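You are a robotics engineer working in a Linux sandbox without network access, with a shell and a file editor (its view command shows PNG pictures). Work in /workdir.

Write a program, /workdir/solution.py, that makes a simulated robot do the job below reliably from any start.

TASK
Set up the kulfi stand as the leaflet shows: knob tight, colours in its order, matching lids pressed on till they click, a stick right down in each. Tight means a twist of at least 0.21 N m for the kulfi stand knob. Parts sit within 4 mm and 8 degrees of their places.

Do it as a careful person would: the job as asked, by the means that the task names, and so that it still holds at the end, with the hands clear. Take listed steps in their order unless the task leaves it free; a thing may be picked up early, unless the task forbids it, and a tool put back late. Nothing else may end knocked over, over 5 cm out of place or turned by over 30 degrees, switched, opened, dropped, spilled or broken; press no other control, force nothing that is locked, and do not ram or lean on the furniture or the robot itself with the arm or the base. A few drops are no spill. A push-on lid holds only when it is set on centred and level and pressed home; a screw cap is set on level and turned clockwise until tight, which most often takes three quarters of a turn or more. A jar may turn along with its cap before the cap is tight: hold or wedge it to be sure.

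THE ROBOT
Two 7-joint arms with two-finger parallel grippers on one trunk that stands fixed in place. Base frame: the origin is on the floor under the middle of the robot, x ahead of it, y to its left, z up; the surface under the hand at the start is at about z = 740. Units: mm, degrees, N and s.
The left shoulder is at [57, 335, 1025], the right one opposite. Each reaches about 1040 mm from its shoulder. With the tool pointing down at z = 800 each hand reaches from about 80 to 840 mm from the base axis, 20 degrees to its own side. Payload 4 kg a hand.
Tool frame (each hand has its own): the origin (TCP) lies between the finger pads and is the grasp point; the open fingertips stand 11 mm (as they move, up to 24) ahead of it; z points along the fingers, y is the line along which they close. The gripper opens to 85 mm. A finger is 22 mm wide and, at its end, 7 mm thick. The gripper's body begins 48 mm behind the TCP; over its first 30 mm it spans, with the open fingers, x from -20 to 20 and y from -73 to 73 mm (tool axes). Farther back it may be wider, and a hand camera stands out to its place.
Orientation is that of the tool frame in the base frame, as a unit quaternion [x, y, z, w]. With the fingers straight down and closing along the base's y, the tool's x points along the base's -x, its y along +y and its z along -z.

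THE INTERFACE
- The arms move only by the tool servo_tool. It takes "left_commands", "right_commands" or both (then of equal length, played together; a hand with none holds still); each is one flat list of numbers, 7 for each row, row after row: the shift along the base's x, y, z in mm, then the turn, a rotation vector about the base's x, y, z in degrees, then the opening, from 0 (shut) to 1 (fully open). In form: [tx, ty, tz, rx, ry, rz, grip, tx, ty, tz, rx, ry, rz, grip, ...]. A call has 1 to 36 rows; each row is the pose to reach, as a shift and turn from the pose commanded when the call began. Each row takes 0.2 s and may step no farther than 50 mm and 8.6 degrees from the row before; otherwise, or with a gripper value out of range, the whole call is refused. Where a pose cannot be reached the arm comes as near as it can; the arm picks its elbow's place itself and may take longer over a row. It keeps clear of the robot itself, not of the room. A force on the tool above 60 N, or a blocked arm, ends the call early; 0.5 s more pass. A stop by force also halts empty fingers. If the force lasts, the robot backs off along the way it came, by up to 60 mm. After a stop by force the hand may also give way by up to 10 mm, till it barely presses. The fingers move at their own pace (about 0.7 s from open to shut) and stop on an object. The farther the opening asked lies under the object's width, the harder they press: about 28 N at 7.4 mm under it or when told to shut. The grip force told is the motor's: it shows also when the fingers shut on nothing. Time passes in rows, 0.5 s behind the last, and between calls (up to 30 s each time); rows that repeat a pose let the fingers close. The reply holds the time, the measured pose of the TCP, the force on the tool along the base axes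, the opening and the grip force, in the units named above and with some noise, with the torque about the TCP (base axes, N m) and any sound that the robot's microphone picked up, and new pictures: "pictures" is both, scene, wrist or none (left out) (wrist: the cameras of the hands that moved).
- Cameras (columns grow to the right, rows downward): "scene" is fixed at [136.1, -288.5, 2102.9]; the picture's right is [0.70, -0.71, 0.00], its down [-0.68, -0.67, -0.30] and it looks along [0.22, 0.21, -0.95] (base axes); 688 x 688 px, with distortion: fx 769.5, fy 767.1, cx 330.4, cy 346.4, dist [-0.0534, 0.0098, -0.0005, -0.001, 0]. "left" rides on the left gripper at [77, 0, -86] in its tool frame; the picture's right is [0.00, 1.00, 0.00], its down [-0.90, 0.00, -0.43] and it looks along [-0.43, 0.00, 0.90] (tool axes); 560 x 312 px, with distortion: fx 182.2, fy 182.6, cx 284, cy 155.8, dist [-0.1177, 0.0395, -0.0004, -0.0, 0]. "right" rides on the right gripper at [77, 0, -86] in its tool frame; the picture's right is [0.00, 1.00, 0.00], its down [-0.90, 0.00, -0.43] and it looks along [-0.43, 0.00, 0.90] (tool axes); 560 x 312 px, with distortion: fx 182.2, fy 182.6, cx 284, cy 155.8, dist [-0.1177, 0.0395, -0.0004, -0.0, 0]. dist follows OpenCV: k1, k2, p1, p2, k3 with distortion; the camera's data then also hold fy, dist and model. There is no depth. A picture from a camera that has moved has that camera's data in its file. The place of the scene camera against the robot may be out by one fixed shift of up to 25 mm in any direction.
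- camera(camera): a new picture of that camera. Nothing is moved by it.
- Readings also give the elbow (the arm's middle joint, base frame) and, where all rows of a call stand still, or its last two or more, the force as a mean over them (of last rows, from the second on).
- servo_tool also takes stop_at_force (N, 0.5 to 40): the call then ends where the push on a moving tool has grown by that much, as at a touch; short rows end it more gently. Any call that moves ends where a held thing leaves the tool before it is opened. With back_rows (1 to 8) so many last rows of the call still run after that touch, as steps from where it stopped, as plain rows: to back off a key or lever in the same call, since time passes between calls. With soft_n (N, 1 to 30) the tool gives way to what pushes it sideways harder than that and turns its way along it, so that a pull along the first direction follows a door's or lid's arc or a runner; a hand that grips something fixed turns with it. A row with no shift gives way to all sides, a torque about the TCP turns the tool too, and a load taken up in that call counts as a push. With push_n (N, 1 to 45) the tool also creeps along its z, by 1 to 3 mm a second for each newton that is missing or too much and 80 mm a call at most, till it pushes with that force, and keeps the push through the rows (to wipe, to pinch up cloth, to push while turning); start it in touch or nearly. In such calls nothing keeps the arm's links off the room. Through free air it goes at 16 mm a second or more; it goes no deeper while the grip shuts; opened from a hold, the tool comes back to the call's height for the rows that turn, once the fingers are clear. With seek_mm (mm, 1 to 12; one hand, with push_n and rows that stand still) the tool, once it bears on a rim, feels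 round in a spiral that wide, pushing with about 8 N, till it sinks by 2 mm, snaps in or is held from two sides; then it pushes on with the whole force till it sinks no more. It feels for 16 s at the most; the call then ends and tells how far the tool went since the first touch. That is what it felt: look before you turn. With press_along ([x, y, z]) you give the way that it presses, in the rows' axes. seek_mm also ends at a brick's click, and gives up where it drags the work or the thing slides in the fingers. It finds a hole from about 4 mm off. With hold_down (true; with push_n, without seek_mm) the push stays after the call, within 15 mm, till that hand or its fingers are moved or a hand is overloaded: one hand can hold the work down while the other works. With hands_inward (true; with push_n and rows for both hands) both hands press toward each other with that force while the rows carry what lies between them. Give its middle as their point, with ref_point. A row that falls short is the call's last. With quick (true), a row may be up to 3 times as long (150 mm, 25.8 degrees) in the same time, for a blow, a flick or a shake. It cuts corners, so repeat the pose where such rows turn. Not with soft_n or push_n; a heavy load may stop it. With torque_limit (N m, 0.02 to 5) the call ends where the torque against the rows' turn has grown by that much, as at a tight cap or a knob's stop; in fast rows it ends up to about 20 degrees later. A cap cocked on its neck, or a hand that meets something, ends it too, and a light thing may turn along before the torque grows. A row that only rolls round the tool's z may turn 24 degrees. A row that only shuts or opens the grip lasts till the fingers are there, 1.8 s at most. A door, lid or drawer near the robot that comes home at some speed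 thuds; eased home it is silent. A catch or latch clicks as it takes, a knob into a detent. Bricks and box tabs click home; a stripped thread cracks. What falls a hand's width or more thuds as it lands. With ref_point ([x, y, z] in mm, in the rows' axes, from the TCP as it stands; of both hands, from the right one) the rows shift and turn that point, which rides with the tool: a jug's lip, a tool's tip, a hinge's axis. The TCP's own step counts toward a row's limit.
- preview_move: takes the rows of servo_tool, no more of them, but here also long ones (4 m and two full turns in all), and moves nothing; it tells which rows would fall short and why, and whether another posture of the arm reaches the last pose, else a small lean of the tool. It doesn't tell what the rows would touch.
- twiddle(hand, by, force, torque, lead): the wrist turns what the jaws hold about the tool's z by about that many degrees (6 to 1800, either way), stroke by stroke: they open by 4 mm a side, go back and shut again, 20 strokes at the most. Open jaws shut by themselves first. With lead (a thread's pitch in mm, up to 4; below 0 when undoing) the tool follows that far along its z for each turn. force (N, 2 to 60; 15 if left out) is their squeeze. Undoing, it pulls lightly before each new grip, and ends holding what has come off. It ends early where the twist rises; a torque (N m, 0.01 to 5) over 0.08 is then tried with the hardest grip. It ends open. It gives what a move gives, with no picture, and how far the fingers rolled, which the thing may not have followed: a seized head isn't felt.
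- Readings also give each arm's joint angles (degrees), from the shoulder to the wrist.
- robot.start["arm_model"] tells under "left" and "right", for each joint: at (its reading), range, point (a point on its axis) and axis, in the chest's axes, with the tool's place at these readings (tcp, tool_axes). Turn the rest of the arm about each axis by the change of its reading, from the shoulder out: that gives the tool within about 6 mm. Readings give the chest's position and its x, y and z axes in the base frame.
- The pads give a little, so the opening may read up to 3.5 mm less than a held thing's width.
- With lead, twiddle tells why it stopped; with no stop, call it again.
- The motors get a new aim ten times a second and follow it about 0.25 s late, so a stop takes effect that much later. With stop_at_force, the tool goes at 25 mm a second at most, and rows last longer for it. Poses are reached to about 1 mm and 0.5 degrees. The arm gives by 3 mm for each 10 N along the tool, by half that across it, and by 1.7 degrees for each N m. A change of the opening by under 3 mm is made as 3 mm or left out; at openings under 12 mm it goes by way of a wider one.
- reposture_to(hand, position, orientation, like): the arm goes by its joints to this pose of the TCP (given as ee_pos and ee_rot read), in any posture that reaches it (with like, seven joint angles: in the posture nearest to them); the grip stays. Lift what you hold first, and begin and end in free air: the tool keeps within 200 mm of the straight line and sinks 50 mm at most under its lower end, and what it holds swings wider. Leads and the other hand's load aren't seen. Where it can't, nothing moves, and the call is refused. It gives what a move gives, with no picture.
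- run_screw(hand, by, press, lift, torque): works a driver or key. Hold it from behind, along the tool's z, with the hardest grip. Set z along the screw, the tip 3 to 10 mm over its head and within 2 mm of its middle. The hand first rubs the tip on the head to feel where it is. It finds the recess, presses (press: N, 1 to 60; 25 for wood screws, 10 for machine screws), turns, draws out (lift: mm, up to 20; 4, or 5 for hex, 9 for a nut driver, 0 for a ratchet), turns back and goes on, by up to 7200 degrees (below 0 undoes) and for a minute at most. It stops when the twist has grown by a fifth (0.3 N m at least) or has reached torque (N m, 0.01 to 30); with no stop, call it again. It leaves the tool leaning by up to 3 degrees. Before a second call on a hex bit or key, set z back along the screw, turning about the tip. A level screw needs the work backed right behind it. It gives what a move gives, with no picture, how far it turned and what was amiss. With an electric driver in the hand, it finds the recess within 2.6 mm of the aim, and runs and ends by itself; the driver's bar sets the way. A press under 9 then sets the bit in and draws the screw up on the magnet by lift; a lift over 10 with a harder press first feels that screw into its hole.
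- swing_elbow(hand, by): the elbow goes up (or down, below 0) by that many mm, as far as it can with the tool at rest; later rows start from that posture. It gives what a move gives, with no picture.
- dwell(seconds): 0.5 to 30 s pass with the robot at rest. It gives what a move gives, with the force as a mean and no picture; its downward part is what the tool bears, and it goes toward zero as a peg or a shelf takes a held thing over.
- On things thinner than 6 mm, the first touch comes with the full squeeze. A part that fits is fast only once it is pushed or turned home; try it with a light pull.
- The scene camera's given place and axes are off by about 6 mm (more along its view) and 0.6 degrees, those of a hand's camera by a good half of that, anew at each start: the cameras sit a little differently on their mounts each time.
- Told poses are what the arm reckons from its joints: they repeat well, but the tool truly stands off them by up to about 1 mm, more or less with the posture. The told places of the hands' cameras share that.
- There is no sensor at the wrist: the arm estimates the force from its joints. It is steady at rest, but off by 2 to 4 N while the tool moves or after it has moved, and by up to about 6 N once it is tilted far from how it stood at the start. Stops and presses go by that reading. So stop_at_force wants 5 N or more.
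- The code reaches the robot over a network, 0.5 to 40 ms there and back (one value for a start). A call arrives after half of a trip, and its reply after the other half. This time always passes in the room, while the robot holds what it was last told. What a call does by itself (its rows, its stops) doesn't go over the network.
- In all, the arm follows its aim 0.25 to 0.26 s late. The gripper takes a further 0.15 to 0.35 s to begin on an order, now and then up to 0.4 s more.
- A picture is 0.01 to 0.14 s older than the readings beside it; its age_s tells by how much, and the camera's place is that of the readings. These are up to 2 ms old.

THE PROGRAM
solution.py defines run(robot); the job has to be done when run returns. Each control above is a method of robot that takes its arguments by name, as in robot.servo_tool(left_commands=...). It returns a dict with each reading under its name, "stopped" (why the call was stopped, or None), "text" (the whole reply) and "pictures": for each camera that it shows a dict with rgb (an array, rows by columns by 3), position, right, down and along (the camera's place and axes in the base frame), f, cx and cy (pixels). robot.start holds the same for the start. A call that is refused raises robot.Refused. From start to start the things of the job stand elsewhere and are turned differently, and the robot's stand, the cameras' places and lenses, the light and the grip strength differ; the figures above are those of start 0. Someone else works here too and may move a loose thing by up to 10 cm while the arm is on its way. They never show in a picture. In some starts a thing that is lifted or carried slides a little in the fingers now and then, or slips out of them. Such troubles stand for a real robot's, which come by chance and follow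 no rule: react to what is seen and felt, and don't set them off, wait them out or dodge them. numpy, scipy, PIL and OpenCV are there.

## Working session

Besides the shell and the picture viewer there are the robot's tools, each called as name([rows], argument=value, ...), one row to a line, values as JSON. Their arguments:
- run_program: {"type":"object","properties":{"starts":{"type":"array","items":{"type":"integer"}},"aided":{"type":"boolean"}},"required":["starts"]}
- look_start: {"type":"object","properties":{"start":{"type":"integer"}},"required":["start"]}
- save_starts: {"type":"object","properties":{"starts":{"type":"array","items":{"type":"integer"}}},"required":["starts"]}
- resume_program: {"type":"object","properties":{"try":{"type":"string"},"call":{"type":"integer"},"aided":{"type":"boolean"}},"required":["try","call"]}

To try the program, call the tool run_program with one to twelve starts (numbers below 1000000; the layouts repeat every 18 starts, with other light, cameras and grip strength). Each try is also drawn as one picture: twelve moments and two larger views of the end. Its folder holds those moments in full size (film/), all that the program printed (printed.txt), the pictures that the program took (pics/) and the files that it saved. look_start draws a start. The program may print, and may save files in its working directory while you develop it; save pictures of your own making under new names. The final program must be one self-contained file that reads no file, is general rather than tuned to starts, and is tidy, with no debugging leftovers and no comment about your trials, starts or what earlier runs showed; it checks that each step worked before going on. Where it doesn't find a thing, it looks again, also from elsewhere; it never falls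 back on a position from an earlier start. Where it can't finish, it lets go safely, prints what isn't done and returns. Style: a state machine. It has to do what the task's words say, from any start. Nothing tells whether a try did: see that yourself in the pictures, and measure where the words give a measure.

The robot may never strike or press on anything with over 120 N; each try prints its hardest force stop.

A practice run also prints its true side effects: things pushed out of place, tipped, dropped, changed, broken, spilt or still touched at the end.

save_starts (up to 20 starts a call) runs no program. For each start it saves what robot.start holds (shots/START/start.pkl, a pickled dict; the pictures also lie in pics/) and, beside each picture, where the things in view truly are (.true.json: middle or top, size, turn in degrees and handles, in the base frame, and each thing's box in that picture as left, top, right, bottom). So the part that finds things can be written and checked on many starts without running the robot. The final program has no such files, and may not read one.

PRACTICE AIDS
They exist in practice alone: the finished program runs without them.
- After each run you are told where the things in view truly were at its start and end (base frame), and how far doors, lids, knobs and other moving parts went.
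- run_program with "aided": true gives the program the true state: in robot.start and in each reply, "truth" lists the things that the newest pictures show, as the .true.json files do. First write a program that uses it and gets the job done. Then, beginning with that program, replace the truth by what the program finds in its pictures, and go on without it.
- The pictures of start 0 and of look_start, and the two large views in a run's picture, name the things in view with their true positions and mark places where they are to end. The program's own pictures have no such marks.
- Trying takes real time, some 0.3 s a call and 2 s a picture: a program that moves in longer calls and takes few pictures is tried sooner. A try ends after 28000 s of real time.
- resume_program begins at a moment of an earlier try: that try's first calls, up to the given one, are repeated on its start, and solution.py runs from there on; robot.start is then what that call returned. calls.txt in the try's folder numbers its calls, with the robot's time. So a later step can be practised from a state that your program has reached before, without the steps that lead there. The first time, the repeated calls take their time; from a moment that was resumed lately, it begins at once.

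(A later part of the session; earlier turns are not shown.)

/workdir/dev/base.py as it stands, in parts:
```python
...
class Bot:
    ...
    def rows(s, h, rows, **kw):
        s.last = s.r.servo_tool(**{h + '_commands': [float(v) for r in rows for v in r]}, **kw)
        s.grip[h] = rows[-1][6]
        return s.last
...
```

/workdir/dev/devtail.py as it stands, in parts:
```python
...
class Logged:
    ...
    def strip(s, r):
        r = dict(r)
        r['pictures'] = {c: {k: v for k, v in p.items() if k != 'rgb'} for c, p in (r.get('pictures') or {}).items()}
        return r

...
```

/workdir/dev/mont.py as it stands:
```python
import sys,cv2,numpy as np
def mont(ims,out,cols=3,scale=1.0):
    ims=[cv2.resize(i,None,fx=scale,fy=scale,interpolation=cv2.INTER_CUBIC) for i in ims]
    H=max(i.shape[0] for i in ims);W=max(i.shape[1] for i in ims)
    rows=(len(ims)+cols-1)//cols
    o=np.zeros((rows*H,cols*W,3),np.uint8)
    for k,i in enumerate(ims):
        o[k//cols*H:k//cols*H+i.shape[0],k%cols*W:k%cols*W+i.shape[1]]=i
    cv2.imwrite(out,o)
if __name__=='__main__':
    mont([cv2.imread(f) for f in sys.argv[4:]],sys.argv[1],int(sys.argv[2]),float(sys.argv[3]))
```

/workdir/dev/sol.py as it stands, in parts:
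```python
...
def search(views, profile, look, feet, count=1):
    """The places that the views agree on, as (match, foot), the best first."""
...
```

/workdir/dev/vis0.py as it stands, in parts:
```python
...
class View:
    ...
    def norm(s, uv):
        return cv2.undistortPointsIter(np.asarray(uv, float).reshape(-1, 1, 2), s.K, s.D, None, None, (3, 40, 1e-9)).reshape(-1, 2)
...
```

```bash
cd /workdir/dev; sed -n 331,640p p3.py
```

```text
        if np.linalg.norm((goal.place - hand.place)[:2]) > 2.5:
            hand.follow(goal.at_least(hand.place[2]))
        left = hand.feel_down(goal, slack=1.5)
        note('grasp', 'left', left, 'err', hand.place - goal.place)  # DEV
        if left < 2.5 and np.linalg.norm(goal.place - hand.place) < 5:
            hand.grip(0)
            note('shut', hand.width, hand.reading('gripper_force'), hand.place - goal.place)  # DEV
            if abs(hand.width - thing.kind.width) < 3.5:
                back = hand.turn.inv()
                self.hold = Hold(thing, back.apply(thing.foot - hand.place) * (1, 0, 1), back * yawed(thing.yaw))
                self.loose.remove(thing)
                self.measure_hold(dry=True)  # DEV
                return True
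            hand.grip(opening)
        hand.follow(hand.pose.raised(thing.kind.bite + 22))
        return False

    def check_hold(self):
        if self.hold and abs(self.hand.width - self.hold.thing.kind.width) > 3.5:
            name, self.hold = self.hold.thing.kind.name, None
            raise Trouble(f'the {name} slipped out of the fingers')

    def measure_hold(self, dry=False):
        """Looks how the thing sits in the fingers now; gives a view in which it is marked as hiding."""
        hand, hold, view = self.hand, self.hold, self.hand.view()
        kind = hold.thing.kind
        turn = hand.turn * hold.turn
        pinch = hand.place + hand.turn.apply(hold.foot) + turn.apply(kind.pinch * UP)
        fit = fit_outline([view], hull_points(kind.profile) - kind.pinch * UP, hold.thing.look, pinch, turn,
                          shift=(1.5, 0.3, 1.5), tilt=(0.4, 1.5, 0), frame=hand.turn)
        note('hold', kind.name, 'dry' if dry else '', 'sup', fit.support, 'g', fit.growth, 'shift', hand.turn.inv().apply(fit.place - pinch), 'tilt', hand.turn.inv().apply((fit.turn * turn.inv()).as_rotvec(degrees=True)), 'w', hand.width)  # DEV
        if fit.support > 0.5 and not dry and kind in (PLATE, MOULD, LID):
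            foot = fit.place - fit.turn.apply(kind.pinch * UP)
            if kind is PLATE:
                yaw = pattern_yaw([view], foot, ((foot[2] + kind.height, HOLE_RADIUS),))
                note('held yaw change', wrap(yaw - fit.turn.as_euler('ZYX', degrees=True)[0], 60))  # DEV
                fit.turn = yawed(yaw - fit.turn.as_euler('ZYX', degrees=True)[0]) * fit.turn
            self.hold = Hold(hold.thing, hand.turn.inv().apply(foot - hand.place), hand.turn.inv() * fit.turn)
        view.hide(hand.place + hand.turn.apply(self.hold.points))
        return view

    def bring_over(self, slot, support):
        """Carries the held part to the stand, and looks for what it is set on; gives its foot and heading."""
        kind = self.hold.thing.kind
        for distance in (200, 200, 300, 200):
            heading, seat = self.easiest_heading(slot), self.seat(kind, slot)
            self.travel(self.vantage(seat * (1, 1, 0) + (TABLE + kind.entry) * UP, self.hold.pose_for(seat, heading), distance))
            view = self.measure_hold() if kind is not STICK else self.view()
            foot = self.locate_built(support, slot, view) if support else None
            if foot is not None:
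                return foot + (kind.seat - support.seat) * UP, heading
            if self.locate_stand(view) < 10 and not support:
                return self.seat(kind, slot), heading
        raise Trouble(f'the place for the {kind.name} is not in sight')

    def set_down(self, foot, heading):
        """Lowers the held part till it touches; gives how far its foot stays over the given one."""
        hand, kind = self.hand, self.hold.thing.kind
        goal = self.hold.pose_for(foot, heading)
        self.travel(goal)
        hand.follow(goal.raised(TABLE + kind.entry + 8 - foot[2]))
        if np.linalg.norm((hand.place - goal.place)[:2]) > 4:
            raise Trouble(f'the place for the {kind.name} is out of reach')
        note('poise err', (hand.place - goal.place)[:2]); self.measure_hold(dry=True)  # DEV
        left = hand.feel_down(goal.raised(-8), slack=10.5) - 8
        note('set down', kind.name, 'left', left, 'err', (hand.place - goal.place)[:2], 'F', hand.reading('ft_force'), hand.reply['stopped'] is not None)  # DEV
        self.check_hold()
        return left

    def let_go(self):
        """Opens the fingers and lifts them off the part."""
        hand, kind = self.hand, self.hold.thing.kind
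        hand.grip(max(kind.width + 9, 24))
        self.hold = None
        hand.follow(hand.pose.raised(kind.bite + 45))

    def put_back(self):
        """Sets what the hand holds down where it was taken from."""
        thing, heading = self.hold.thing, self.hand.pose.heading
        self.loose.append(thing)
        costs = self.awkwardness(self.hand, self.hold, thing.foot, thing.kind.width + 9, self.posts(without=thing))
        goal = self.hold.pose_for(thing.foot, HEADINGS[(costs + np.abs(HEADINGS - heading) / 200).argmin()])
        self.travel(goal)
        self.hand.feel_down(goal.raised(-15), slack=18)
        self.let_go()

    # The states

    def look_round(self):
        """Pictures of the whole table, from the scene camera and from both hands."""
        self.travel(self.hand.rest)
        scene = View(self.robot.camera(camera='scene')['pictures']['scene'], self.scene_camera)
        seen = find_discs([scene], grid(np.array([550, 100, TABLE]), 300, 450, 5))
        ahead = (self.stand.foot if self.stand else seen.get(STAND, (560,)))[0] - 140
        views = []
        for hand in self.hands:
            self.use(hand)
            for aside in (330, 60):
                self.travel(Pose(np.array([ahead, aside * hand.side, 1080]), 0, 20))
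                views.append(self.view())
            if hand not in self.stand_for:
                self.calibrate(views[-1])
        return scene, seen, views

    def calibrate(self, view):
        """Corrects the working hand's camera on the bare stand, seen from four sides."""
        hand = self.hand
        foot = self.stand.foot if self.stand else find_discs([view], grid(np.array([550, 0, TABLE]), 250, 250, 5)).get(STAND)
        if foot is None:
            raise Trouble('the stand is not in sight')
        views = [view]
        for swing, back in ((-95 * hand.side, 30), (0, 70), (95 * hand.side, 30)):
            heading = hand.azimuth(foot) + swing
            self.travel(Pose(foot + 175 * UP - back * bearing(heading), heading))
            views.append(self.view())
        fit = fit_outline(views, hull_points(STAND.profile), 'light', foot, shift=(20, 20, 1), reach=8, camera=hand.camera)
        note('calibrate', hand.name, fit.support, fit.growth, fit.place, hand.camera.correction)  # DEV
        if fit.support < 0.8:
            self.stand = None
            hand.camera.correct(np.zeros(6))
            raise Trouble('the stand did not keep its place')
        foot = fit.place * (1, 1, 0) + TABLE * UP
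        self.stand = Thing(STAND, 'light', foot, pattern_yaw(views, foot, ((TABLE + 10, 15.5), (TABLE + 10, 18))))
        self.stand_for[hand] = replace(self.stand)

    def unfold(self):
        for hand in self.hands:
            hand.unfold()
        return State.SURVEY

    def survey(self):
        scene, seen, views = self.look_round()
        if not self.order:
            orders = Counter(filter(None, map(read_leaflet, views + [scene])))
            note('leaflet', orders)  # DEV
            if not orders:
                raise Trouble('the leaflet is not legible')
            self.order = orders.most_common(1)[0][0]
        measured = find_discs(views, grid(self.stand.foot + (0, 100, 0), 300, 450, 5))
        if len(seen) == len(measured) == 2 and not self.done:
            align(scene, *([fit_outline(pictures, hull_points(kind.profile), 'light', feet[kind]).place for kind in (STAND, PLATE)]
                           for pictures, feet in (([scene], seen), (views, measured))))
        self.take_stock(views + [scene] * bool(self.scene_camera.correction.any()))

    def set_plate(self):
        self.fetch(PLATE, 'light')
        hand, known = self.hand, self.stand_for[self.hand]
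        pose = self.hold.pose_for(self.seat(PLATE), hand.pose.heading)
        aside = bearing(pose.heading + 90)
        aside *= np.sign(aside @ (hand.place - self.stand.foot))
        self.travel(self.vantage(self.stand.foot + 180 * aside, pose, 250))
        self.locate_stand(self.measure_hold())
        if np.linalg.norm(self.stand.foot - known.foot) < 4:
            self.stand = replace(known)
        held_yaw = (attitude(pose.heading, self.hold.lean) * self.hold.turn).as_euler('ZYX', degrees=True)[0]
        if abs(self.set_down(self.seat(PLATE), pose.heading + wrap(self.stand.yaw - held_yaw, 60))) > 3:
            raise Trouble('the plate did not go down on the post')
        self.let_go()
        self.done.add((PLATE, None))
        self.locate_stand(self.view())

    def set_knob(self):
        self.fetch(KNOB, 'dark')
        foot, heading = self.bring_over(None, None)
        if abs(self.set_down(foot + (THREAD_START - KNOB.seat) * UP, heading)) > 3:
            raise Trouble('the knob did not go on the stud')
        self.screw_tight()
        self.let_go()
        self.done.add((KNOB, None))
        self.locate_stand(self.view())

    def screw_tight(self):
        """Turns the knob clockwise, stroke by stroke. It is pressed meanwhile, so that the stand stays put."""
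        hand, push, opening = self.hand, 10 * GIVE, KNOB.width + 10
        ahead = hand.azimuth(hand.place)
        for _ in range(24):
            hand.send([[0, 0, 0, 0, 0, 0, 0], [0, 0, -push, 0, 0, 0, 0]])
            before, twists = hand.twist, []
            turns = np.arange(12, max(hand.pose.heading - ahead + 135, 13), 12)
            stopped = hand.send([[0, 0, -THREAD_PITCH * turn / 360, 0, 0, -turn, 0] for turn in turns],
                                torque_limit=0.35)['stopped']
            note('stroke', hand.pose.heading - ahead, hand.place, 'F', hand.reading('ft_force'), 'M', before, hand.twist, 'w', hand.width, bool(stopped))  # DEV
            if stopped:
                hand.send([[0, 0, -push, 0, 0, 0, 0]])
            if stopped or hand.twist - before > TIGHT:
                for _ in range(3):
                    hand.send([[0, 0, 0, 0, 0, -turn, 0] for turn in (2, 4, 4)])
                    twists.append(hand.twist)
            hand.grip(opening)
            if twists: note('nudges', twists, 'open', hand.twist)  # DEV
            if twists and np.mean(twists[1:]) - hand.twist > TIGHT:
                hand.send([[0, 0, push, 0, 0, 0, opening]])
                return
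            back = ahead + 130 - hand.pose.heading
            hand.send([[0, 0, push, 0, 0, turn, opening] for turn in np.linspace(0, back, 2 + int(back / 23))])
        raise Trouble('the knob does not come tight')

    def open_slots(self, kind):
        return [slot for slot in SLOTS if (kind, slot) not in self.done]

    def farthest_slot(self, kind):
        shoulder = self.hands[0].shoulder
        return max(self.open_slots(kind), key=lambda slot: np.linalg.norm(self.seat(kind, slot) - shoulder))

    def set_mould(self):
        slot = self.open_slots(MOULD)[0]
        self.fetch(MOULD, self.order[slot], slot)
        if abs(self.set_down(*self.bring_over(slot, None))) > 4:
            raise Trouble('the mould did not go down in its hole')
        self.let_go()
        if self.locate_built(MOULD, slot, self.view()) is None:
            raise Trouble('the mould is not in its hole')
        self.done.add((MOULD, slot))

    def set_lid(self):
        slot = self.farthest_slot(LID)
        self.fetch(LID, self.order[slot], slot)
        hand = self.hand
        if not -2 < self.set_down(*self.bring_over(slot, MOULD)) < 5:
            raise Trouble('the lid did not go over its mould')
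        clicked = hand.press(20)
        note('press', clicked, hand.place, hand.width, hand.reply.get('heard'))  # DEV
        self.let_go()
        foot = self.locate_built(LID, slot, self.view())
        if foot is None:
            raise Trouble('the lid is not on its mould')
        if not (clicked or self.press_home(foot)):
            raise Trouble('the lid did not click')
        self.done.add((LID, slot))

    def press_home(self, foot):
        """Presses a lid with the fingertips, on both sides of its collar; tells whether it clicked."""
        hand = self.hand
        top = Pose(foot + (LID.height + tip_reach(26)) * UP, hand.pose.heading)
        hand.follow(top.raised(14), opening=26)
        hand.feel_down(top.raised(-6), slack=10)
        clicked = 'snap' in str(hand.reply.get('heard')) or hand.press(24) or hand.press(36)
        note('press home', clicked, hand.place - top.place)  # DEV
        hand.follow(top.raised(40))
        return clicked

    def measure_tip(self):
        """Holds the stick against the bare table, and looks where its tip is."""
        hand, hold = self.hand, self.hold
        sight = hand.turn.apply(hold.foot - hand.camera.place)
        midway = (hold.thing.foot + self.stand.foot) / 2 * (1, 1, 0) + (OVER_ALL + 50) * UP
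        spots = grid(midway, 160, 160, 20)
        rays = spots[:, None] + np.linspace(0, 160, 9)[:, None] * sight / -sight[2]
        pose = hold.pose_for(spots, hand.pose.heading)
        costs = (np.linalg.norm(spots - midway, axis=1) / 10 - np.minimum(clearance(rays, self.posts()), 35)
                 + 2 * hand.strain(pose.place, pose.turn.apply(UP)))
        self.travel(replace(pose, place=pose.place[costs.argmin()]))
        view, axis = hand.view(), hold.turn.apply(UP)
        pinch = hold.foot + STICK.pinch * axis
        pixel = find_tip(view, *(hand.place + hand.turn.apply([pinch, hold.foot])))
        if pixel is None:
            note('tip', 'NOT SEEN')  # DEV
            return
        level = (hand.place + hand.turn.apply(hold.foot))[2]
        tip = view.onto_level(pixel, level)[0] - STICK.radius * bearing(hand.pose.heading)
        tip = hand.turn.inv().apply(tip - hand.place)
        note('tip', tip - hold.foot, 'world', hand.place + hand.turn.apply(tip), 'hand', hand.place)  # DEV
        self.hold = Hold(hold.thing, tip, Rotation.align_vectors([pinch - tip], [axis])[0] * hold.turn)

    def set_stick(self):
        slot = self.farthest_slot(STICK)
        self.fetch(STICK, 'wood', slot)
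        hand = self.hand
        self.measure_tip()
        foot, heading = self.bring_over(slot, LID)
        self.travel(self.hold.pose_for(foot, heading))
        lid = self.locate_built(LID, slot, self.view())
        foot = foot if lid is None else lid + (STICK.seat - LID.seat) * UP
        left = self.set_down(foot, heading)
        if left > 60:
            hand.send([[0, 0, 0, 0, 0, 0, 0]] * 3, push_n=8, seek_mm=4, press_along=[0, 0, -1])
            note('seek', hand.place, hand.reply['text'][-400:])  # DEV
            goal = self.hold.pose_for(foot, heading)
            left = hand.feel_down(replace(hand.pose, place=hand.place * (1, 1, 0) + (goal.place[2] - 8) * UP), slack=10.5) - 8
            note('after seek', left)  # DEV
        if abs(left) > 4:
            raise Trouble('the stick did not go right down')
        hand.press(8)
        self.let_go()
        self.view()  # DEV
        self.done.add((STICK, slot))

    def inspect(self):
        return State.DONE

    def recover(self):
        if self.hold:
            self.put_back()
        return State.SURVEY

    def finish(self):
        try:
            if self.hold:
                self.put_back()
            self.travel(self.hand.rest)
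        except (Trouble, self.robot.Refused) as trouble:
            print(f'clearing the hands: {trouble}')
        missing = [kind.name if slot is None else f'{kind.name} {slot + 1}' for kind, slot in STEPS if (kind, slot) not in self.done]
        print('not done: ' + ', '.join(missing) if missing else 'the kulfi stand is set up')


def run(robot):
    Job(robot).run()
```

```bash
cd /workdir/runs; ls; for s in 19 23 24 25; do echo "=== $s"; grep -n -B14 -A3 "slipped" 015_start$s/notes.txt | cut -c1-220; done
```

```text
002_start6
003_start6
004_start6
005_start6
006_start6
007_start6
008_start6
009_start6
010_start0
010_start1
010_start2
010_start3
011_start10
011_start11
011_start12
011_start13
011_start14
011_start16
011_start17
011_start4
011_start5
011_start7
011_start8
011_start9
012_start18
012_start24
013_start18
014_start18
015_start18
015_start19
015_start20
015_start21
015_start22
015_start23
015_start24
015_start25
015_start26
015_start27
=== 19
114- 242.1 #122 set down mould left 1.08 err [ 0.43 -0.09] F [ 0.  -1.   1.2] True
115- 244.5 #125   ! {'taken': ''}
116- 244.5 #125 built mould 1 match 0.98 sup 0.83 g 0.37 off [0.13 0.51 0.  ] [625.96  -1.42 748.  ]
117- 244.5 #125 STATE MOULDS 4
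118- 244.5 #125 plan mould 2 cost 0.27 left lean 0.00 heading 30.00 from [441.95 406.   740.  ]
119- 248.4 #127   ! {'taken': ''}
120- 248.4 #127 locate mould yellow 8 match 0.82 sup 0.98 g 0.40 moved [-2.18 -1.02  0.  ] at [439.77 404.98 740.  ]
121- 251.3 #128 grasp left 0.30 err [0.13 0.42 0.3 ]
122- 253.1 #129 shut 41.00 39.5 [0.53 0.32 0.6 ]
123- 253.1 #130   ! {'taken': ''}
124- 253.1 #130 hold mould dry sup 0.69 g 0.38 shift [-0.22 -0.43 -0.3 ] tilt [ 0.19  0.52 -0.  ] w 41.00
125- 253.1 #130 heading 0.25 30.00
126- 256.9 #131   ! {'heard': 'thud'}
127- 256.9 #131   STOP stopped in row 15 (left hand): the held thing left the tool; the commanded pose is now the measured one
128: 256.9 #131 PRINT moulds: the mould slipped out of the fingers
129- 256.9 #131 STATE RECOVER 4
130- 256.9 #131 STATE SURVEY 4
131- 260.0 #133   ! {'taken': ''}
=== 23
121- 266.7 #127 stock lid pink [(np.float64(0.84), array([ 490., -165.])), (np.float64(0.77), array([292., -69.]))]
122- 266.7 #127 stock lid green [(np.float64(0.84), array([ 515., -263.])), (np.float64(0.71), array([296.,  13.]))]
123- 266.7 #127 stock lid yellow [(np.float64(0.9), array([522., -90.])), (np.float64(0.72), array([ 302., -278.]))]
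124- 266.7 #127 STATE MOULDS 3
125- 266.7 #127 plan mould 1 cost 0.08 left lean 0.00 heading -50.00 from [379.84 242.   740.  ]
126- 271.4 #129   ! {'taken': ''}
127- 271.4 #129 locate mould green 8 match 0.82 sup 0.70 g 0.46 moved [-1.08 -1.23  0.  ] at [378.76 240.77 740.  ]
128- 274.4 #130 grasp left -0.70 err [-0.06 -0.07 -0.7 ]
129- 276.2 #131 shut 41.80 40.1 [-0.06 -0.17 -0.4 ]
130- 276.2 #132   ! {'taken': ''}
131- 276.2 #132 hold mould dry sup 0.47 g 0.26 shift [ 0.67  0.49 -0.39] tilt [ 0.08 -0.22  0.  ] w 41.80
132- 276.2 #132 heading 0.02 -50.00
133- 278.0 #133   ! {'heard': 'thud'}
134- 278.0 #133   STOP stopped in row 7 (left hand): the held thing left the tool; the commanded pose is now the measured one
135: 278.0 #133 PRINT moulds: the mould slipped out of the fingers
136- 278.0 #133 STATE RECOVER 3
137- 278.0 #133 STATE SURVEY 3
138- 281.2 #135   ! {'taken': ''}
--
202- 355.4 #184 hold mould dry sup 0.62 g 0.25 shift [ 0.35  0.35 -0.24] tilt [ 0.32 -0.2   0.  ] w 40.70
203- 359.0 #185 set down mould left 0.05 err [-0.15  0.34] F [ 1.6 -1.1  0.4] True
204- 361.5 #188   ! {'taken': ''}
205- 361.5 #188 built mould 3 match 0.82 sup 0.85 g 0.38 off [-0.21 -0.87  0.  ] [393.51  50.49 748.  ]
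206- 361.5 #188 STATE MOULDS 6
207- 361.5 #188 plan mould 4 cost 0.27 left lean 0.00 heading -20.00 from [395.84 469.   740.  ]
208- 364.6 #190   ! {'taken': ''}
209- 364.6 #190 locate mould green 8 match 0.71 sup 0.62 g 0.38 moved [ 1.1  -0.99  0.  ] at [396.94 468.01 740.  ]
210- 367.6 #191 grasp left -0.30 err [-0.84 -0.41 -0.3 ]
211- 369.4 #192 shut 40.70 39.2 [-0.64 -0.31 -0.2 ]
212- 369.4 #193   ! {'taken': ''}
213- 369.4 #193 hold mould dry sup 0.21 g 0.20 shift [ 0.57  0.2  -0.37] tilt [-0.01 -0.18 -0.  ] w 40.70
214- 369.4 #193 heading 0.02 -50.00
215- 371.0 #194   STOP stopped in row 6 (left hand): the held thing left the tool; the commanded pose is now the measured one
216: 371.0 #194 PRINT moulds: the mould slipped out of the fingers
217- 371.0 #194 STATE RECOVER 6
218- 371.0 #194 STATE SURVEY 6
219- 373.6 #196   ! {'taken': ''}
=== 24
121- 260.1 #132   ! {'taken': ''}
122- 260.1 #132 stand 1.00 0.09 [ 1.08 -1.73  0.  ] [562.38 -78.91 740.  ]
123- 260.1 #132 stand yaw 25.64
124- 260.1 #132 STATE MOULDS 2
125- 260.1 #132 plan mould 0 cost 0.52 left lean 10.00 heading -20.00 from [570.03  59.   740.  ]
126- 263.5 #134   ! {'taken': ''}
127- 263.5 #134 locate mould pink 8 match 0.99 sup 0.98 g 0.29 moved [-1.02 -0.15  0.  ] at [569.01  58.85 740.  ]
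128- 266.4 #135 grasp left 0.18 err [ 0.65 -0.01  0.18]
129- 268.1 #136 shut 41.10 23.8 [ 0.15 -0.21  0.78]
130- 268.1 #137   ! {'taken': ''}
131- 268.1 #137 hold mould dry sup 0.81 g 0.33 shift [-0.46  0.28 -0.51] tilt [ 0.57 -0.25 -0.  ] w 41.10
132- 268.1 #137 heading 0.07 -20.00
133- 269.8 #138   ! {'heard': 'thud'}
134- 269.8 #138   STOP stopped in row 7 (left hand): the held thing left the tool; the commanded pose is now the measured one
135: 269.8 #138 PRINT moulds: the mould slipped out of the fingers
136- 269.8 #138 STATE RECOVER 2
137- 269.8 #138 STATE SURVEY 2
138- 273.3 #140   ! {'taken': ''}
=== 25
119- 266.2 #137 hold mould dry sup 0.58 g 0.04 shift [-0.04 -0.21 -0.09] tilt [-0.18  0.63  0.  ] w 42.10
120- 269.8 #138 set down mould left 0.52 err [0.27 0.17] F [ 0.  -0.3  0.6] True
121- 272.4 #141   ! {'taken': ''}
122- 272.4 #141 built mould 1 match 0.99 sup 0.85 g 0.21 off [-0.21 -0.24  0.  ] [677.74 -11.55 748.  ]
123- 272.4 #141 STATE MOULDS 4
124- 272.4 #141 plan mould 2 cost 0.93 right lean 5.00 heading 40.00 from [408.12 107.   740.  ]
125- 280.8 #144   ! {'taken': ''}
126- 280.8 #144 locate mould yellow 8 match 0.91 sup 0.97 g 0.39 moved [ 0.43 -0.46  0.  ] at [408.55 106.54 740.  ]
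127- 283.5 #145 grasp left -0.23 err [-0.69 -1.26 -0.23]
128- 285.1 #146 shut 40.80 35.0 [-0.09 -0.66 -0.63]
129- 285.1 #147   ! {'taken': ''}
130- 285.1 #147 hold mould dry sup 0.86 g 0.49 shift [ 1.07 -0.15 -0.71] tilt [-0.22 -0.71  0.  ] w 40.80
131- 285.1 #147 heading 0.00 40.00
132- 286.6 #148   STOP stopped in row 5 (right hand): the held thing left the tool; the commanded pose is now the measured one
133: 286.6 #148 PRINT moulds: the mould slipped out of the fingers
134- 286.6 #148 STATE RECOVER 4
135- 286.6 #148 STATE SURVEY 4
136- 290.7 #149   ! {'heard': 'thud'}
```

```bash
cd /workdir/runs; grep -n -B8 -A3 "slipped" 015_start20/notes.txt | cut -c1-220; cat > /workdir/dev/lg.py <<'E'
import pickle,sys,numpy as np
np.set_printoptions(precision=2,suppress=True,linewidth=200)
LOG,SN=pickle.load(open('/workdir/runs/%s/log.pkl'%sys.argv[1],'rb'))
for i in range(int(sys.argv[2]),int(sys.argv[3])+1):
    n,kw,r=LOG[i]
    if isinstance(r,str): print(i,n,r); continue
    hands=[h for h in('left','right') if h+'_commands' in kw or kw.get('hand')==h or kw.get('camera')==h]
    print('#',i,n,{k:v for k,v in kw.items() if 'commands' not in k},'t',r.get('time'))
    for h in hands:
        if h+'_commands' in kw and len(sys.argv)>4: print(np.array(kw[h+'_commands']).reshape(-1,7))
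        print('   ',h,r[h+'_ee_pos'],'w',r[h+'_gripper_width'],'f',r[h+'_gripper_force'],'F',r[h+'_ft_force'],r['stopped'],r.get('heard'))
E
python /workdir/dev/lg.py 015_start24 135 139 1; python /workdir/dev/lg.py 015_start19 129 132 1
```

```text
278- 437.8 #252   ! {'taken': ''}
279- 437.8 #252 locate lid yellow 8 match 0.96 sup 0.99 g 0.14 moved [0.22 0.5  0.  ] at [ 449.28 -312.09  740.  ]
280- 440.0 #253 grasp left 0.69 err [0.18 0.04 0.69]
281- 441.6 #254 shut 47.40 33.5 [ 0.48 -0.66  2.99]
282- 441.6 #255   ! {'taken': ''}
283- 441.6 #255 hold lid dry sup 0.89 g 0.27 shift [ 1.87  0.54 -0.09] tilt [-0.   -0.19  0.  ] w 47.40
284- 441.6 #255 heading 0.82 -10.00
285- 442.8 #256   STOP stopped in row 4 (left hand): the held thing left the tool; the commanded pose is now the measured one
286: 442.8 #256 PRINT lids: the lid slipped out of the fingers
287- 442.8 #256 STATE RECOVER 9
288- 442.8 #256 STATE SURVEY 9
289- 448.7 #258   ! {'taken': ''}
--
511- 718.7 #460 plan stick 3 cost 1.81 right lean 20.00 heading 10.00 from [ 743.97 -350.6   748.  ]
512- 721.8 #462   ! {'taken': ''}
513- 721.8 #462 rack 0.99 [-0.09  0.23  0.  ] 0.08
514- 724.4 #463 grasp left -0.14 err [ 0.15 -0.56 -0.14]
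515- 725.5 #464 shut 5.10 31.5 [ 0.05 -0.46 -0.04]
516- 725.5 #465   ! {'taken': ''}
517- 725.5 #465 hold stick dry sup 0.00 g 0.00 shift [0. 0. 0.] tilt [0. 0. 0.] w 5.10
518- 726.8 #466   STOP stopped in row 5 (right hand): the held thing left the tool; the commanded pose is now the measured one
519: 726.8 #466 PRINT sticks: the stick slipped out of the fingers
520- 726.8 #466 STATE RECOVER 19
521- 726.8 #466 STATE SURVEY 19
522- 729.7 #468   ! {'taken': ''}
# 135 servo_tool {'stop_at_force': 8.0} t 266.4
[[ -0.03  -0.01  -1.86   0.13  -0.06   0.02   0.66]
 [ -0.1   -0.02  -5.59   0.13  -0.07   0.01   0.66]
 [ -0.18  -0.05 -10.25   0.12  -0.09  -0.     0.66]
 [ -0.26  -0.07 -14.9    0.11  -0.11  -0.02   0.66]
 [ -0.34  -0.09 -19.56   0.11  -0.13  -0.03   0.66]
 [ -0.42  -0.11 -24.22   0.1   -0.15  -0.04   0.66]
 [ -0.5   -0.13 -28.88   0.09  -0.16  -0.06   0.66]
 [ -0.58  -0.15 -33.53   0.09  -0.18  -0.07   0.66]
 [ -0.66  -0.17 -38.19   0.08  -0.2   -0.08   0.66]
 [ -0.72  -0.18 -41.92   0.07  -0.22  -0.09   0.66]
 [ -0.75  -0.19 -43.78   0.07  -0.22  -0.1    0.66]
 [ -0.75  -0.19 -43.78   0.07  -0.22  -0.1    0.66]]
    left [568.4, 59.3, 829.8] w 56.3 f 0.0 F [0.2, -1.3, 0.3] None None
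# 136 servo_tool {} t 268.1
[[0. 0. 0. 0. 0. 0. 0.]]
    left [567.9, 59.1, 830.4] w 41.1 f 23.8 F [-2.0, -0.3, -1.5] None None
# 137 camera {'camera': 'left'} t None
# 129 servo_tool {} t 253.1
[[0. 0. 0. 0. 0. 0. 0.]]
    left [440.3, 405.3, 828.4] w 41.0 f 39.5 F [1.3, -1.6, 3.0] None None
# 130 camera {'camera': 'left'} t NoneTraceback (most recent call last):
  File "/workdir/dev/lg.py", line 11, in <module>
    print('   ',h,r[h+'_ee_pos'],'w',r[h+'_gripper_width'],'f',r[h+'_gripper_force'],'F',r[h+'_ft_force'],r['stopped'],r.get('heard'))
                  ~^^^^^^^^^^^^^
KeyError: 'left_ee_pos'
Traceback (most recent call last):
  File "/workdir/dev/lg.py", line 11, in <module>
    print('   ',h,r[h+'_ee_pos'],'w',r[h+'_gripper_width'],'f',r[h+'_gripper_force'],'F',r[h+'_ft_force'],r['stopped'],r.get('heard'))
                  ~^^^^^^^^^^^^^
KeyError: 'left_ee_pos'
```

```bash
cd /workdir/runs; for s in 18 19 20 21 22 23 24 25 26 27; do echo "== $s: shuts $(grep -c ' shut ' 015_start$s/notes.txt)"; grep PRINT 015_start$s/notes.txt | cut -c1-150; done; grep -h " hold " 015_start*/notes.txt | awk '{print}' | python3 -c "
import sys,re
import numpy as np
for l in sys.stdin:
    m=re.search(r'hold (\w+) (dry)? ?sup (\S+) g (\S+) shift \[(.*?)\] tilt \[(.*?)\]',l)
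    if not m: continue
    sh=np.array(m[5].split(),float); t=np.array(m[6].split(),float)
    if np.abs(sh).max()>1.6 or np.abs(t).max()>2: print(l.strip())
"
```

```text
== 18: shuts 20
 623.9 #409 PRINT the kulfi stand is set up
== 19: shuts 8
 256.9 #131 PRINT moulds: the mould slipped out of the fingers
 342.4 #190 PRINT moulds: the mould is not where it was
 365.1 #206 PRINT moulds: the mould is not where it was
 387.8 #222 PRINT moulds: the mould is not where it was
 410.4 #238 PRINT moulds: the mould is not where it was
 433.2 #254 PRINT moulds: the mould is not where it was
 436.4 #255 PRINT not done: mould 6, lid 1, lid 2, lid 3, lid 4, lid 5, lid 6, stick 1, stick 2, stick 3, stick 4, stick 5, stick 6
== 20: shuts 22
  76.2 #39 PRINT plate: the plate did not go down on the post
 442.8 #256 PRINT lids: the lid slipped out of the fingers
 726.8 #466 PRINT sticks: the stick slipped out of the fingers
 742.6 #477 PRINT sticks: the part is not in sight
 760.6 #489 PRINT sticks: the part is not in sight
 778.7 #501 PRINT sticks: the part is not in sight
 796.6 #513 PRINT sticks: the part is not in sight
 800.7 #514 PRINT not done: stick 4
== 21: shuts 23
 425.1 #255 PRINT lids: the place for the lid is not in sight
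 498.4 #303 PRINT lids: the lid did not go over its mould
 547.2 #333 PRINT lids: the lid did not go over its mould
 779.0 #500 PRINT the kulfi stand is set up
== 22: shuts 7
 267.1 #128 PRINT moulds: the mould is not in its hole
 302.6 #152 PRINT moulds: the mould did not go down in its hole
 349.5 #180 PRINT moulds: the mould did not go down in its hole
 397.8 #209 PRINT moulds: the mould did not go down in its hole
 432.0 #229 PRINT moulds: the mould is not where it was
 435.8 #230 PRINT not done: mould 2, mould 3, mould 4, mould 5, mould 6, lid 1, lid 2, lid 3, lid 4, lid 5, lid 6, stick 1, stick 2, stick 3, stick 4,
== 23: shuts 8
 247.5 #116 PRINT moulds: the mould is not where it was
 278.0 #133 PRINT moulds: the mould slipped out of the fingers
 371.0 #194 PRINT moulds: the mould slipped out of the fingers
 389.2 #206 PRINT moulds: the part is not in sight
 416.4 #222 PRINT moulds: the mould is not where it was
 442.0 #238 PRINT moulds: the mould is not where it was
 467.8 #254 PRINT moulds: the mould is not where it was
 470.4 #255 PRINT not done: mould 5, mould 6, lid 1, lid 2, lid 3, lid 4, lid 5, lid 6, stick 1, stick 2, stick 3, stick 4, stick 5, stick 6
== 24: shuts 4
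  92.6 #55 PRINT knob: the knob did not go on the stud
 269.8 #138 PRINT moulds: the mould slipped out of the fingers
 292.3 #154 PRINT moulds: the mould is not where it was
 314.6 #170 PRINT moulds: the mould is not where it was
 337.0 #186 PRINT moulds: the mould is not where it was
 359.5 #202 PRINT moulds: the mould is not where it was
 362.7 #203 PRINT not done: mould 1, mould 2, mould 3, mould 4, mould 5, mould 6, lid 1, lid 2, lid 3, lid 4, lid 5, lid 6, stick 1, stick 2, stick 3,
== 25: shuts 5
 286.6 #148 PRINT moulds: the mould slipped out of the fingers
 309.8 #163 PRINT moulds: the mould is not where it was
 333.6 #179 PRINT moulds: the mould is not where it was
 357.4 #195 PRINT moulds: the mould is not where it was
 381.1 #211 PRINT moulds: the mould is not where it was
 385.1 #212 PRINT not done: mould 3, mould 4, mould 5, mould 6, lid 1, lid 2, lid 3, lid 4, lid 5, lid 6, stick 1, stick 2, stick 3, stick 4, stick 5,
== 26: shuts 7
 330.0 #170 PRINT moulds: the mould is not in its hole
 358.0 #187 PRINT moulds: the mould is not where it was
 384.3 #203 PRINT moulds: the mould is not where it was
 410.6 #219 PRINT moulds: the mould is not where it was
 436.8 #235 PRINT moulds: the mould is not where it was
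 439.9 #236 PRINT not done: mould 5, mould 6, lid 1, lid 2, lid 3, lid 4, lid 5, lid 6, stick 1, stick 2, stick 3, stick 4, stick 5, stick 6
== 27: shuts 20
 650.6 #421 PRINT the kulfi stand is set up
89.2 #54 hold knob dry sup 0.66 g -0.76 shift [-1.83 -0.3   1.54] tilt [-0.02  0.33  0.  ] w 30.40
92.6 #56 hold knob  sup 0.63 g -0.81 shift [-1.9  -0.32  1.66] tilt [-0.03  0.24 -0.  ] w 30.40
72.6 #37 hold plate dry sup 1.00 g -0.10 shift [-3.06 -0.23 -0.19] tilt [ 0.55 -0.23 -0.  ] w 25.60
118.5 #62 hold plate dry sup 1.00 g 0.21 shift [ 2.62 -0.03 -1.29] tilt [-0.01 -0.11 -0.  ] w 25.60
121.7 #64 hold plate  sup 0.84 g 0.21 shift [ 2.61  0.02 -1.36] tilt [-0.03 -0.06 -0.  ] w 25.60
441.6 #255 hold lid dry sup 0.89 g 0.27 shift [ 1.87  0.54 -0.09] tilt [-0.   -0.19  0.  ] w 47.40
88.7 #50 hold knob  sup 0.59 g -0.93 shift [-1.19  0.26  2.08] tilt [ 0.01  0.07 -0.  ] w 31.20
91.3 #53 hold knob dry sup 0.69 g -0.89 shift [-1.04  0.42  2.11] tilt [-0.01 -0.13 -0.  ] w 31.20
68.1 #32 hold plate dry sup 1.00 g 0.16 shift [ 0.77  0.22 -1.7 ] tilt [-0.22 -0.05  0.  ] w 28.80
71.5 #34 hold plate  sup 0.86 g 0.15 shift [ 0.74  0.19 -1.68] tilt [-0.24  0.01 -0.  ] w 28.80
88.8 #48 hold knob dry sup 0.47 g -0.73 shift [-1.08  0.16  1.99] tilt [ 0.    0.03 -0.  ] w 30.50
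92.1 #50 hold knob  sup 0.53 g -0.63 shift [-0.96  0.13  1.63] tilt [-0.02  0.24  0.  ] w 30.50
94.8 #53 hold knob dry sup 0.60 g -0.78 shift [-1.17  0.    2.05] tilt [-0.    0.06  0.  ] w 30.50
97.1 #51 hold knob  sup 0.42 g -0.62 shift [-0.65 -0.34  1.82] tilt [ 0.06  0.42 -0.  ] w 32.40
137.1 #83 hold knob dry sup 0.44 g -0.72 shift [-1.13  0.12  1.66] tilt [ 0.02  0.25 -0.  ] w 29.90
140.1 #85 hold knob  sup 0.62 g -0.83 shift [-1.19  0.05  1.97] tilt [ 0.02  0.2  -0.  ] w 29.90
142.5 #88 hold knob dry sup 0.58 g -0.63 shift [-0.64  0.17  1.7 ] tilt [-0.02 -0.07 -0.  ] w 29.90
84.7 #48 hold knob dry sup 0.43 g -0.61 shift [-0.47 -0.31  1.92] tilt [-0.07 -0.03 -0.  ] w 31.60
88.0 #50 hold knob  sup 0.41 g -0.41 shift [ 0.17 -0.43  1.65] tilt [-0.02 -0.36 -0.  ] w 31.60
```

```bash
cd /workdir/runs; sed -i "s/if h+'_commands' in kw or kw.get('hand')==h or kw.get('camera')==h/if h+'_commands' in kw or kw.get('hand')==h/" /workdir/dev/lg.py; python /workdir/dev/lg.py 015_start24 137 139 1; python /workdir/dev/lg.py 015_start19 130 132 1; python - <<'E'
import pickle
LOG,SN=pickle.load(open('/workdir/runs/015_start24/log.pkl','rb'))
print(LOG[137][2].keys()); print(LOG[137][2]['truth'][:4] if isinstance(LOG[137][2]['truth'],list) else LOG[137][2]['truth'])
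print(LOG[138][2]['text'])
E
```

```text
# 137 camera {'camera': 'left'} t None
# 138 servo_tool {} t 269.8
[[  0.     0.    13.18  -0.05   0.02  -0.01   0.  ]
 [  0.     0.    39.53  -0.05   0.02  -0.01   0.  ]
 [  0.     0.    72.48  -0.05   0.02  -0.01   0.  ]
 [  0.     0.    98.84  -0.05   0.02  -0.01   0.  ]
 [  0.     0.   112.01  -0.05   0.02  -0.01   0.  ]
 [  0.     0.   112.01  -0.05   0.02  -0.01   0.  ]
 [ -2.98  -9.73 112.01  -0.05   0.02   0.02   0.  ]
 [ -8.95 -29.2  112.01  -0.05   0.02   0.07   0.  ]
 [-16.41 -53.53 112.01  -0.05   0.02   0.14   0.  ]
 [-22.37 -73.   112.01  -0.05   0.02   0.2    0.  ]
 [-25.35 -82.73 112.01  -0.05   0.02   0.22   0.  ]
 [-25.35 -82.73 112.01  -0.05   0.02   0.22   0.  ]]
    left [567.0, 55.9, 941.9] w 13.6 f 1.7 F [-0.4, 2.3, -1.0] stopped in row 7 (left hand): the held thing left the tool; the commanded pose is now the measured one thud
# 139 servo_tool {} t 273.3
[[  -6.03   16.26    2.52    0.04    0.34    1.61    0.  ]
 [ -18.1    48.78    7.56    0.23    0.97    4.85    0.  ]
 [ -33.18   89.44   13.86    0.42    1.77    8.9     0.  ]
 [ -48.26  130.09   20.15    0.55    2.59   12.95    0.  ]
 [ -63.34  170.74   26.45    0.63    3.42   17.      0.  ]
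 [ -78.42  211.4    32.75    0.65    4.27   21.05    0.  ]
 [ -93.5   252.05   39.05    0.61    5.12   25.09    0.  ]
 [-108.58  292.7    45.35    0.51    5.99   29.13    0.  ]
 [-123.66  333.36   51.65    0.35    6.86   33.17    0.  ]
 [-138.74  374.01   57.95    0.14    7.73   37.21    0.  ]
 [-153.82  414.66   64.24   -0.14    8.61   41.24    0.  ]
 [-168.9   455.32   70.54   -0.49    9.48   45.27    0.  ]
 [-180.97  487.84   75.58   -0.81   10.18   48.48    0.  ]
 [-187.    504.1    78.1    -0.98   10.53   50.09    0.  ]
 [-187.    504.1    78.1    -0.98   10.53   50.09    0.  ]]
    left [380.1, 559.9, 1020.2] w 0.0 f 18.6 F [-0.6, 0.9, -1.6] None None
# 130 camera {'camera': 'left'} t None
# 131 servo_tool {} t 256.9
[[   0.      0.     13.19    0.31    0.18    0.      0.  ]
 [   0.      0.     39.56    0.31    0.18    0.      0.  ]
 [   0.      0.     72.52    0.31    0.18    0.      0.  ]
 [   0.      0.     98.89    0.31    0.18    0.      0.  ]
 [   0.      0.    112.08    0.31    0.18    0.      0.  ]
 [   0.      0.    112.08    0.31    0.18    0.      0.  ]
 [   2.12  -13.7   112.08    0.31    0.18    0.      0.  ]
 [   6.36  -41.1   112.08    0.31    0.18    0.01    0.  ]
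 [  11.66  -75.36  112.08    0.31    0.18    0.02    0.  ]
 [  16.96 -109.61  112.08    0.31    0.18    0.02    0.  ]
 [  22.26 -143.86  112.08    0.31    0.18    0.03    0.  ]
 [  27.56 -178.11  112.08    0.31    0.18    0.04    0.  ]
 [  32.86 -212.37  112.08    0.31    0.18    0.04    0.  ]
 [  38.16 -246.62  112.08    0.31    0.18    0.05    0.  ]
 [  43.46 -280.87  112.08    0.31    0.18    0.06    0.  ]
 [  48.76 -315.12  112.08    0.31    0.18    0.06    0.  ]
 [  54.06 -349.38  112.08    0.31    0.18    0.07    0.  ]
 [  59.36 -383.63  112.08    0.31    0.18    0.08    0.  ]
 [  64.66 -417.88  112.08    0.31    0.18    0.08    0.  ]
 [  68.9  -445.28  112.08    0.31    0.18    0.09    0.  ]
 [  71.02 -458.99  112.08    0.31    0.18    0.09    0.  ]
 [  71.02 -458.99  112.08    0.31    0.18    0.09    0.  ]]
    left [481.8, 131.6, 939.6] w 0.0 f 31.7 F [0.1, -1.4, 0.3] stopped in row 15 (left hand): the held thing left the tool; the commanded pose is now the measured one thud
# 132 servo_tool {} t 260.0
[[  -3.92   16.48    3.09   -0.17   -0.09   -0.      0.  ]
 [ -11.75   49.43    9.28   -0.18   -0.08   -0.      0.  ]
 [ -21.53   90.62   17.01   -0.18   -0.06   -0.      0.  ]
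 [ -31.32  131.82   24.74   -0.19   -0.05   -0.01    0.  ]
 [ -41.11  173.01   32.47   -0.2    -0.04   -0.01    0.  ]
 [ -50.9   214.2    40.2    -0.21   -0.02   -0.01    0.  ]
 [ -60.69  255.39   47.93   -0.22   -0.01   -0.01    0.  ]
 [ -70.48  296.58   55.66   -0.22    0.01   -0.01    0.  ]
 [ -80.27  337.78   63.39   -0.23    0.02   -0.01    0.  ]
 [ -90.05  378.97   71.12   -0.24    0.03   -0.02    0.  ]
 [ -97.88  411.92   77.31   -0.25    0.05   -0.02    0.  ]
 [-101.8   428.4    80.4    -0.25    0.05   -0.02    0.  ]
 [-101.8   428.4    80.4    -0.25    0.05   -0.02    0.  ]]
    left [379.8, 560.0, 1019.5] w 0.0 f 32.2 F [1.4, -2.2, 0.7] None None
dict_keys(['stopped', 'text', 'taken', 'truth', 'pictures'])
[{'name': 'kulfi stand', 'centre': [562.0, -79.0, 780.0], 'size': [176.0, 176.0, 81.0], 'yaw': -94.0, 'tilt': 0, 'foot_top_z': [740.0, 821.0]}, {'name': 'holed kulfi plate', 'centre': [562.0, -79.0, 800.0], 'size': [177.0, 176.0, 16.0], 'yaw': -154.0, 'tilt': 0, 'foot_top_z': [792.0, 808.0]}, {'name': 'filled kulfi mould', 'centre': [355.0, -76.0, 782.0], 'size': [42.0, 42.0, 85.0], 'yaw': -96.0, 'tilt': 0, 'foot_top_z': [740.0, 825.0]}, {'name': 'kulfi stick', 'centre': [675.0, -219.0, 813.0], 'size': [6.0, 5.0, 130.0], 'yaw': -74.0, 'tilt': 0, 'foot_top_z': [748.0, 878.0]}]
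time: 269.8
left_ee_pos: [567.0, 55.9, 941.9]
left_ee_rot: [0.981, -0.175, 0.088, 0.015]
left_ft_force: [-0.4, 2.3, -1.0]
left_moment: [-0.26, -0.16, 0.0]
left_gripper_width: 13.6
left_gripper_force: 1.7
left_joint angles: [55.3, 39.4, 46.8, 81.2, -31.8, 62.0, 15.2]
left_elbow: [220.0, 112.0, 1347.1]
right_ee_pos: [379.1, -560.2, 1020.5]
right_ee_rot: [0.966, -0.258, -0.002, 0.0]
right_ft_force: [-0.2, 0.5, 0.8]
right_moment: [-0.04, 0.08, -0.14]
right_gripper_width: 85.1
right_gripper_force: 0.1
right_joint angles: [-21.9, 13.5, 17.8, 96.4, -4.3, 71.0, 10.8]
right_elbow: [150.0, -372.9, 1433.8]
left joints allow a turn about the tool's z of: [220.0, -210.0]
chest position: [-0.0, 0.3, 1024.7]
chest axes: [[1.0, 0.0, 0.0], [0.0, 1.0, -0.0001], [0.0, 0.0001, 1.0]]
heard: thud
stopped in row 7 (left hand): the held thing left the tool; the commanded pose is now the measured one
```

```bash
cd /workdir/runs; cat > /workdir/dev/held.py <<'E'
import pickle,sys,numpy as np
from scipy.spatial.transform import Rotation as R
np.set_printoptions(precision=1,suppress=True,linewidth=200)
for run in sys.argv[1:]:
    LOG,SN=pickle.load(open('/workdir/runs/%s/log.pkl'%run,'rb'))
    last=None; rows=[]; cur=None
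    for i,(n,kw,r) in enumerate(LOG):
        if isinstance(r,str): continue
        if 'left_ee_pos' in r: last=r
        if n=='camera' and kw['camera']!='scene':
            h=kw['camera']
            if last[h+'_gripper_force']>10 and last[h+'_gripper_width']>2:
                p=np.array(last[h+'_ee_pos']); q=R.from_quat(last[h+'_ee_rot'])
                c=[(np.linalg.norm(np.array(t['centre'])-p),t) for t in r['truth'] if 'stand' not in t['name'] or 'knob' in t['name']]
                if not c: continue
                d,t=min(c,key=lambda e:e[0])
                loc=q.inv().apply(np.array(t['centre'])-p)
                if cur is None: cur=[i,t['name'],[]]; rows.append(cur)
                cur[2].append((loc,t['tilt'],last[h+'_gripper_width'],t['name']))
            else: cur=None
    for i,name,l in rows:
        l=[e for e in l if e[3]==name]
        dev=max(np.linalg.norm(e[0]-l[0][0]) for e in l); tl=max(e[1] for e in l)
        if dev>2.2 or tl>2: print(run,i,name,' | '.join('%s t%s w%s'%e[:3] for e in l))
E
python /workdir/dev/held.py 015_start{18..27}
```

```text
015_start18 212 filled kulfi mould [ 71.7 -72.7 -19.6] t0 w48.4 | [-6.4  0.7 75.9] t0 w48.4
015_start18 247 filled kulfi mould [171.2   5.6 -55.7] t0 w48.4 | [ 9.7  0.2 75.8] t0 w48.4
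015_start18 298 kulfi stick [-12.6   0.2  66.4] t0 w5.6 | [-13.   -0.5  66.6] t1 w5.6 | [-13.1  -0.1  65.7] t3 w5.6 | [-13.   -0.5  66. ] t3 w5.6 | [-13.1  -0.7  66.2] t3 w5.6
015_start20 32 holed kulfi plate [-0.  -0.  24.8] t0 w28.8 | [-0.2  0.2 24.4] t0 w28.8 | [-3.3 -0.4 24.8] t1 w25.6
015_start21 209 filled kulfi mould [  47.6 -127.7  -16.2] t0 w48.4 | [  5.6  30.6 147.7] t0 w48.4 | [-11.7   1.   77. ] t0 w48.4
015_start21 227 filled kulfi mould [128.7  79.8 -47.1] t0 w48.1 | [ 7.  -0.6 75.9] t0 w48.1
015_start24 48 kulfi stand knob [ 0.7 -0.7 20.6] t0 w29.9 | [ 0.  -0.4 25.4] t2 w30.4 | [-0.  -0.2 25. ] t2 w30.4
015_start27 196 filled kulfi mould [   6.4 -273.3  -28.2] t0 w49.3 | [-2.1 -0.3 75.4] t0 w49.3
015_start27 273 filled kulfi mould [190.   16.4 -57.6] t0 w48.0 | [ 9.8  0.1 76.7] t0 w48.0
```

```bash
cd /workdir/runs; ls 015_start25 015_start25/film; ls 015_start25/pics | tail -60 | tr '\n' ' '; sed -n 133,175p 015_start25/notes.txt | cut -c1-200
```

```text
015_start25:
calls.txt
film
film.png
log.pkl
notes.txt
pics
printed.txt
solution.py

015_start25/film:
00_0s.png
01_25s.png
02_45s.png
03_71s.png
04_97s.png
05_123s.png
06_150s.png
07_201s.png
08_251s.png
09_308s.png
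10_338s.png
11_385s.png
175_right.json 175_right.png 178_right.json 178_right.png 181_scene.json 181_scene.png 183_right.json 183_right.png 185_right.json 185_right.png 188_left.json 188_left.png 190_left.json 190_left.png 193_left.json 193_left.png 195_left.json 195_left.png 197_scene.json 197_scene.png 200_right.json 200_right.png 202_right.json 202_right.png 205_left.json 205_left.png 207_left.json 207_left.png 210_left.json 210_left.png 212_left.json 212_left.png 214_scene.json 214_scene.png 217_right.json 217_right.png 219_right.json 219_right.png 222_left.json 222_left.png 224_left.json 224_left.png 227_left.json 227_left.png 229_left.json 229_left.png 231_scene.json 231_scene.png 234_right.json 234_right.png 236_right.json 236_right.png 239_left.json 239_left.png 241_left.json 241_left.png 243_left.json 243_left.png 246_left.json 246_left.png  286.6 #148 PRINT moulds: the mould slipped out of the fingers
 286.6 #148 STATE RECOVER 4
 286.6 #148 STATE SURVEY 4
 290.7 #149   ! {'heard': 'thud'}
 290.7 #150   ! {'taken': ''}
 293.2 #152   ! {'taken': ''}
 295.7 #154   ! {'taken': ''}
 301.6 #157   ! {'taken': ''}
 303.9 #159   ! {'taken': ''}
 303.9 #159 stock mould yellow [(np.float64(0.67), array([432., 342.])), (np.float64(0.37), array([ 565., -105.]))]
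 303.9 #159 stock mould pink [(np.float64(0.88), array([431., 185.]))]
 303.9 #159 stock mould green [(np.float64(0.61), array([440., 271.]))]
 303.9 #159 stock lid pink [(np.float64(0.83), array([ 571., -227.])), (np.float64(0.82), array([ 472., -199.]))]
 303.9 #159 stock lid green [(np.float64(0.86), array([ 614., -324.])), (np.float64(0.79), array([ 457., -116.]))]
 303.9 #159 stock lid yellow [(np.float64(0.7), array([ 483., -275.])), (np.float64(0.28), array([415., 401.]))]
 303.9 #159 STATE MOULDS 4
 303.9 #159 plan mould 2 cost 0.71 left lean 10.00 heading -20.00 from [ 565.14 -105.    740.  ]
 308.0 #161   ! {'taken': ''}
 308.0 #161 locate mould yellow 8 match 0.08 sup 0.00 g 0.00 moved [12.  3.  0.] at [ 577.14 -102.    740.  ]
 308.0 #161 locate mould yellow 120 match 0.37 sup 0.17 g -0.07 moved [21.92 -7.32  0.  ] at [ 587.06 -112.32  740.  ]
 308.0 #161 locate mould yellow 120 match 0.34 sup 0.13 g -0.11 moved [ -37.83 -113.69    0.  ] at [ 527.31 -218.69  740.  ]
 309.8 #163   ! {'taken': ''}
 309.8 #163 locate mould yellow 8 match 0.76 sup 0.81 g -1.40 moved [-3.41 -4.19  0.  ] at [ 561.73 -109.19  740.  ]
 309.8 #163 locate mould yellow 160 match 0.76 sup 0.81 g -1.40 moved [-3.41 -4.19  0.  ] at [ 561.73 -109.19  740.  ]
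 309.8 #163 locate mould yellow 160 match 0.28 sup 0.45 g -0.81 moved [ -71.79 -126.42    0.  ] at [ 493.35 -231.42  740.  ]
 309.8 #163 PRINT moulds: the mould is not where it was
 309.8 #163 STATE RECOVER 4
 309.8 #163 STATE SURVEY 4
 313.8 #165   ! {'taken': ''}
 317.2 #168   ! {'taken': ''}
 319.5 #170   ! {'taken': ''}
 325.4 #173   ! {'taken': ''}
 327.7 #175   ! {'taken': ''}
 327.7 #175 stock mould yellow [(np.float64(0.66), array([432., 342.])), (np.float64(0.38), array([ 565., -106.]))]
 327.7 #175 stock mould pink [(np.float64(0.87), array([431., 185.]))]
 327.7 #175 stock mould green [(np.float64(0.63), array([440., 270.]))]
 327.7 #175 stock lid pink [(np.float64(0.81), array([ 571., -226.])), (np.float64(0.81), array([ 472., -199.]))]
 327.7 #175 stock lid green [(np.float64(0.84), array([ 614., -324.])), (np.float64(0.78), array([ 458., -115.]))]
 327.7 #175 stock lid yellow [(np.float64(0.68), array([ 483., -275.])), (np.float64(0.24), array([416., 398.]))]
 327.7 #175 STATE MOULDS 4
 327.7 #175 plan mould 2 cost 0.71 left lean 10.00 heading -20.00 from [ 565.14 -106.    740.  ]
 331.8 #177   ! {'taken': ''}
 331.8 #177 locate mould yellow 8 match 0.14 sup 0.00 g 0.00 moved [12. -8.  0.] at [ 577.14 -114.    740.  ]
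```

```bash
cd /workdir/runs; python /workdir/dev/mont.py /workdir/v/a.png 2 1 015_start25/film/08_251s.png 015_start25/film/09_308s.png $(ls 015_start24/pics/*scene.png | sed -n 2p) $(ls 015_start23/pics/*scene.png | tail -1)
```

```text
(no output)
```

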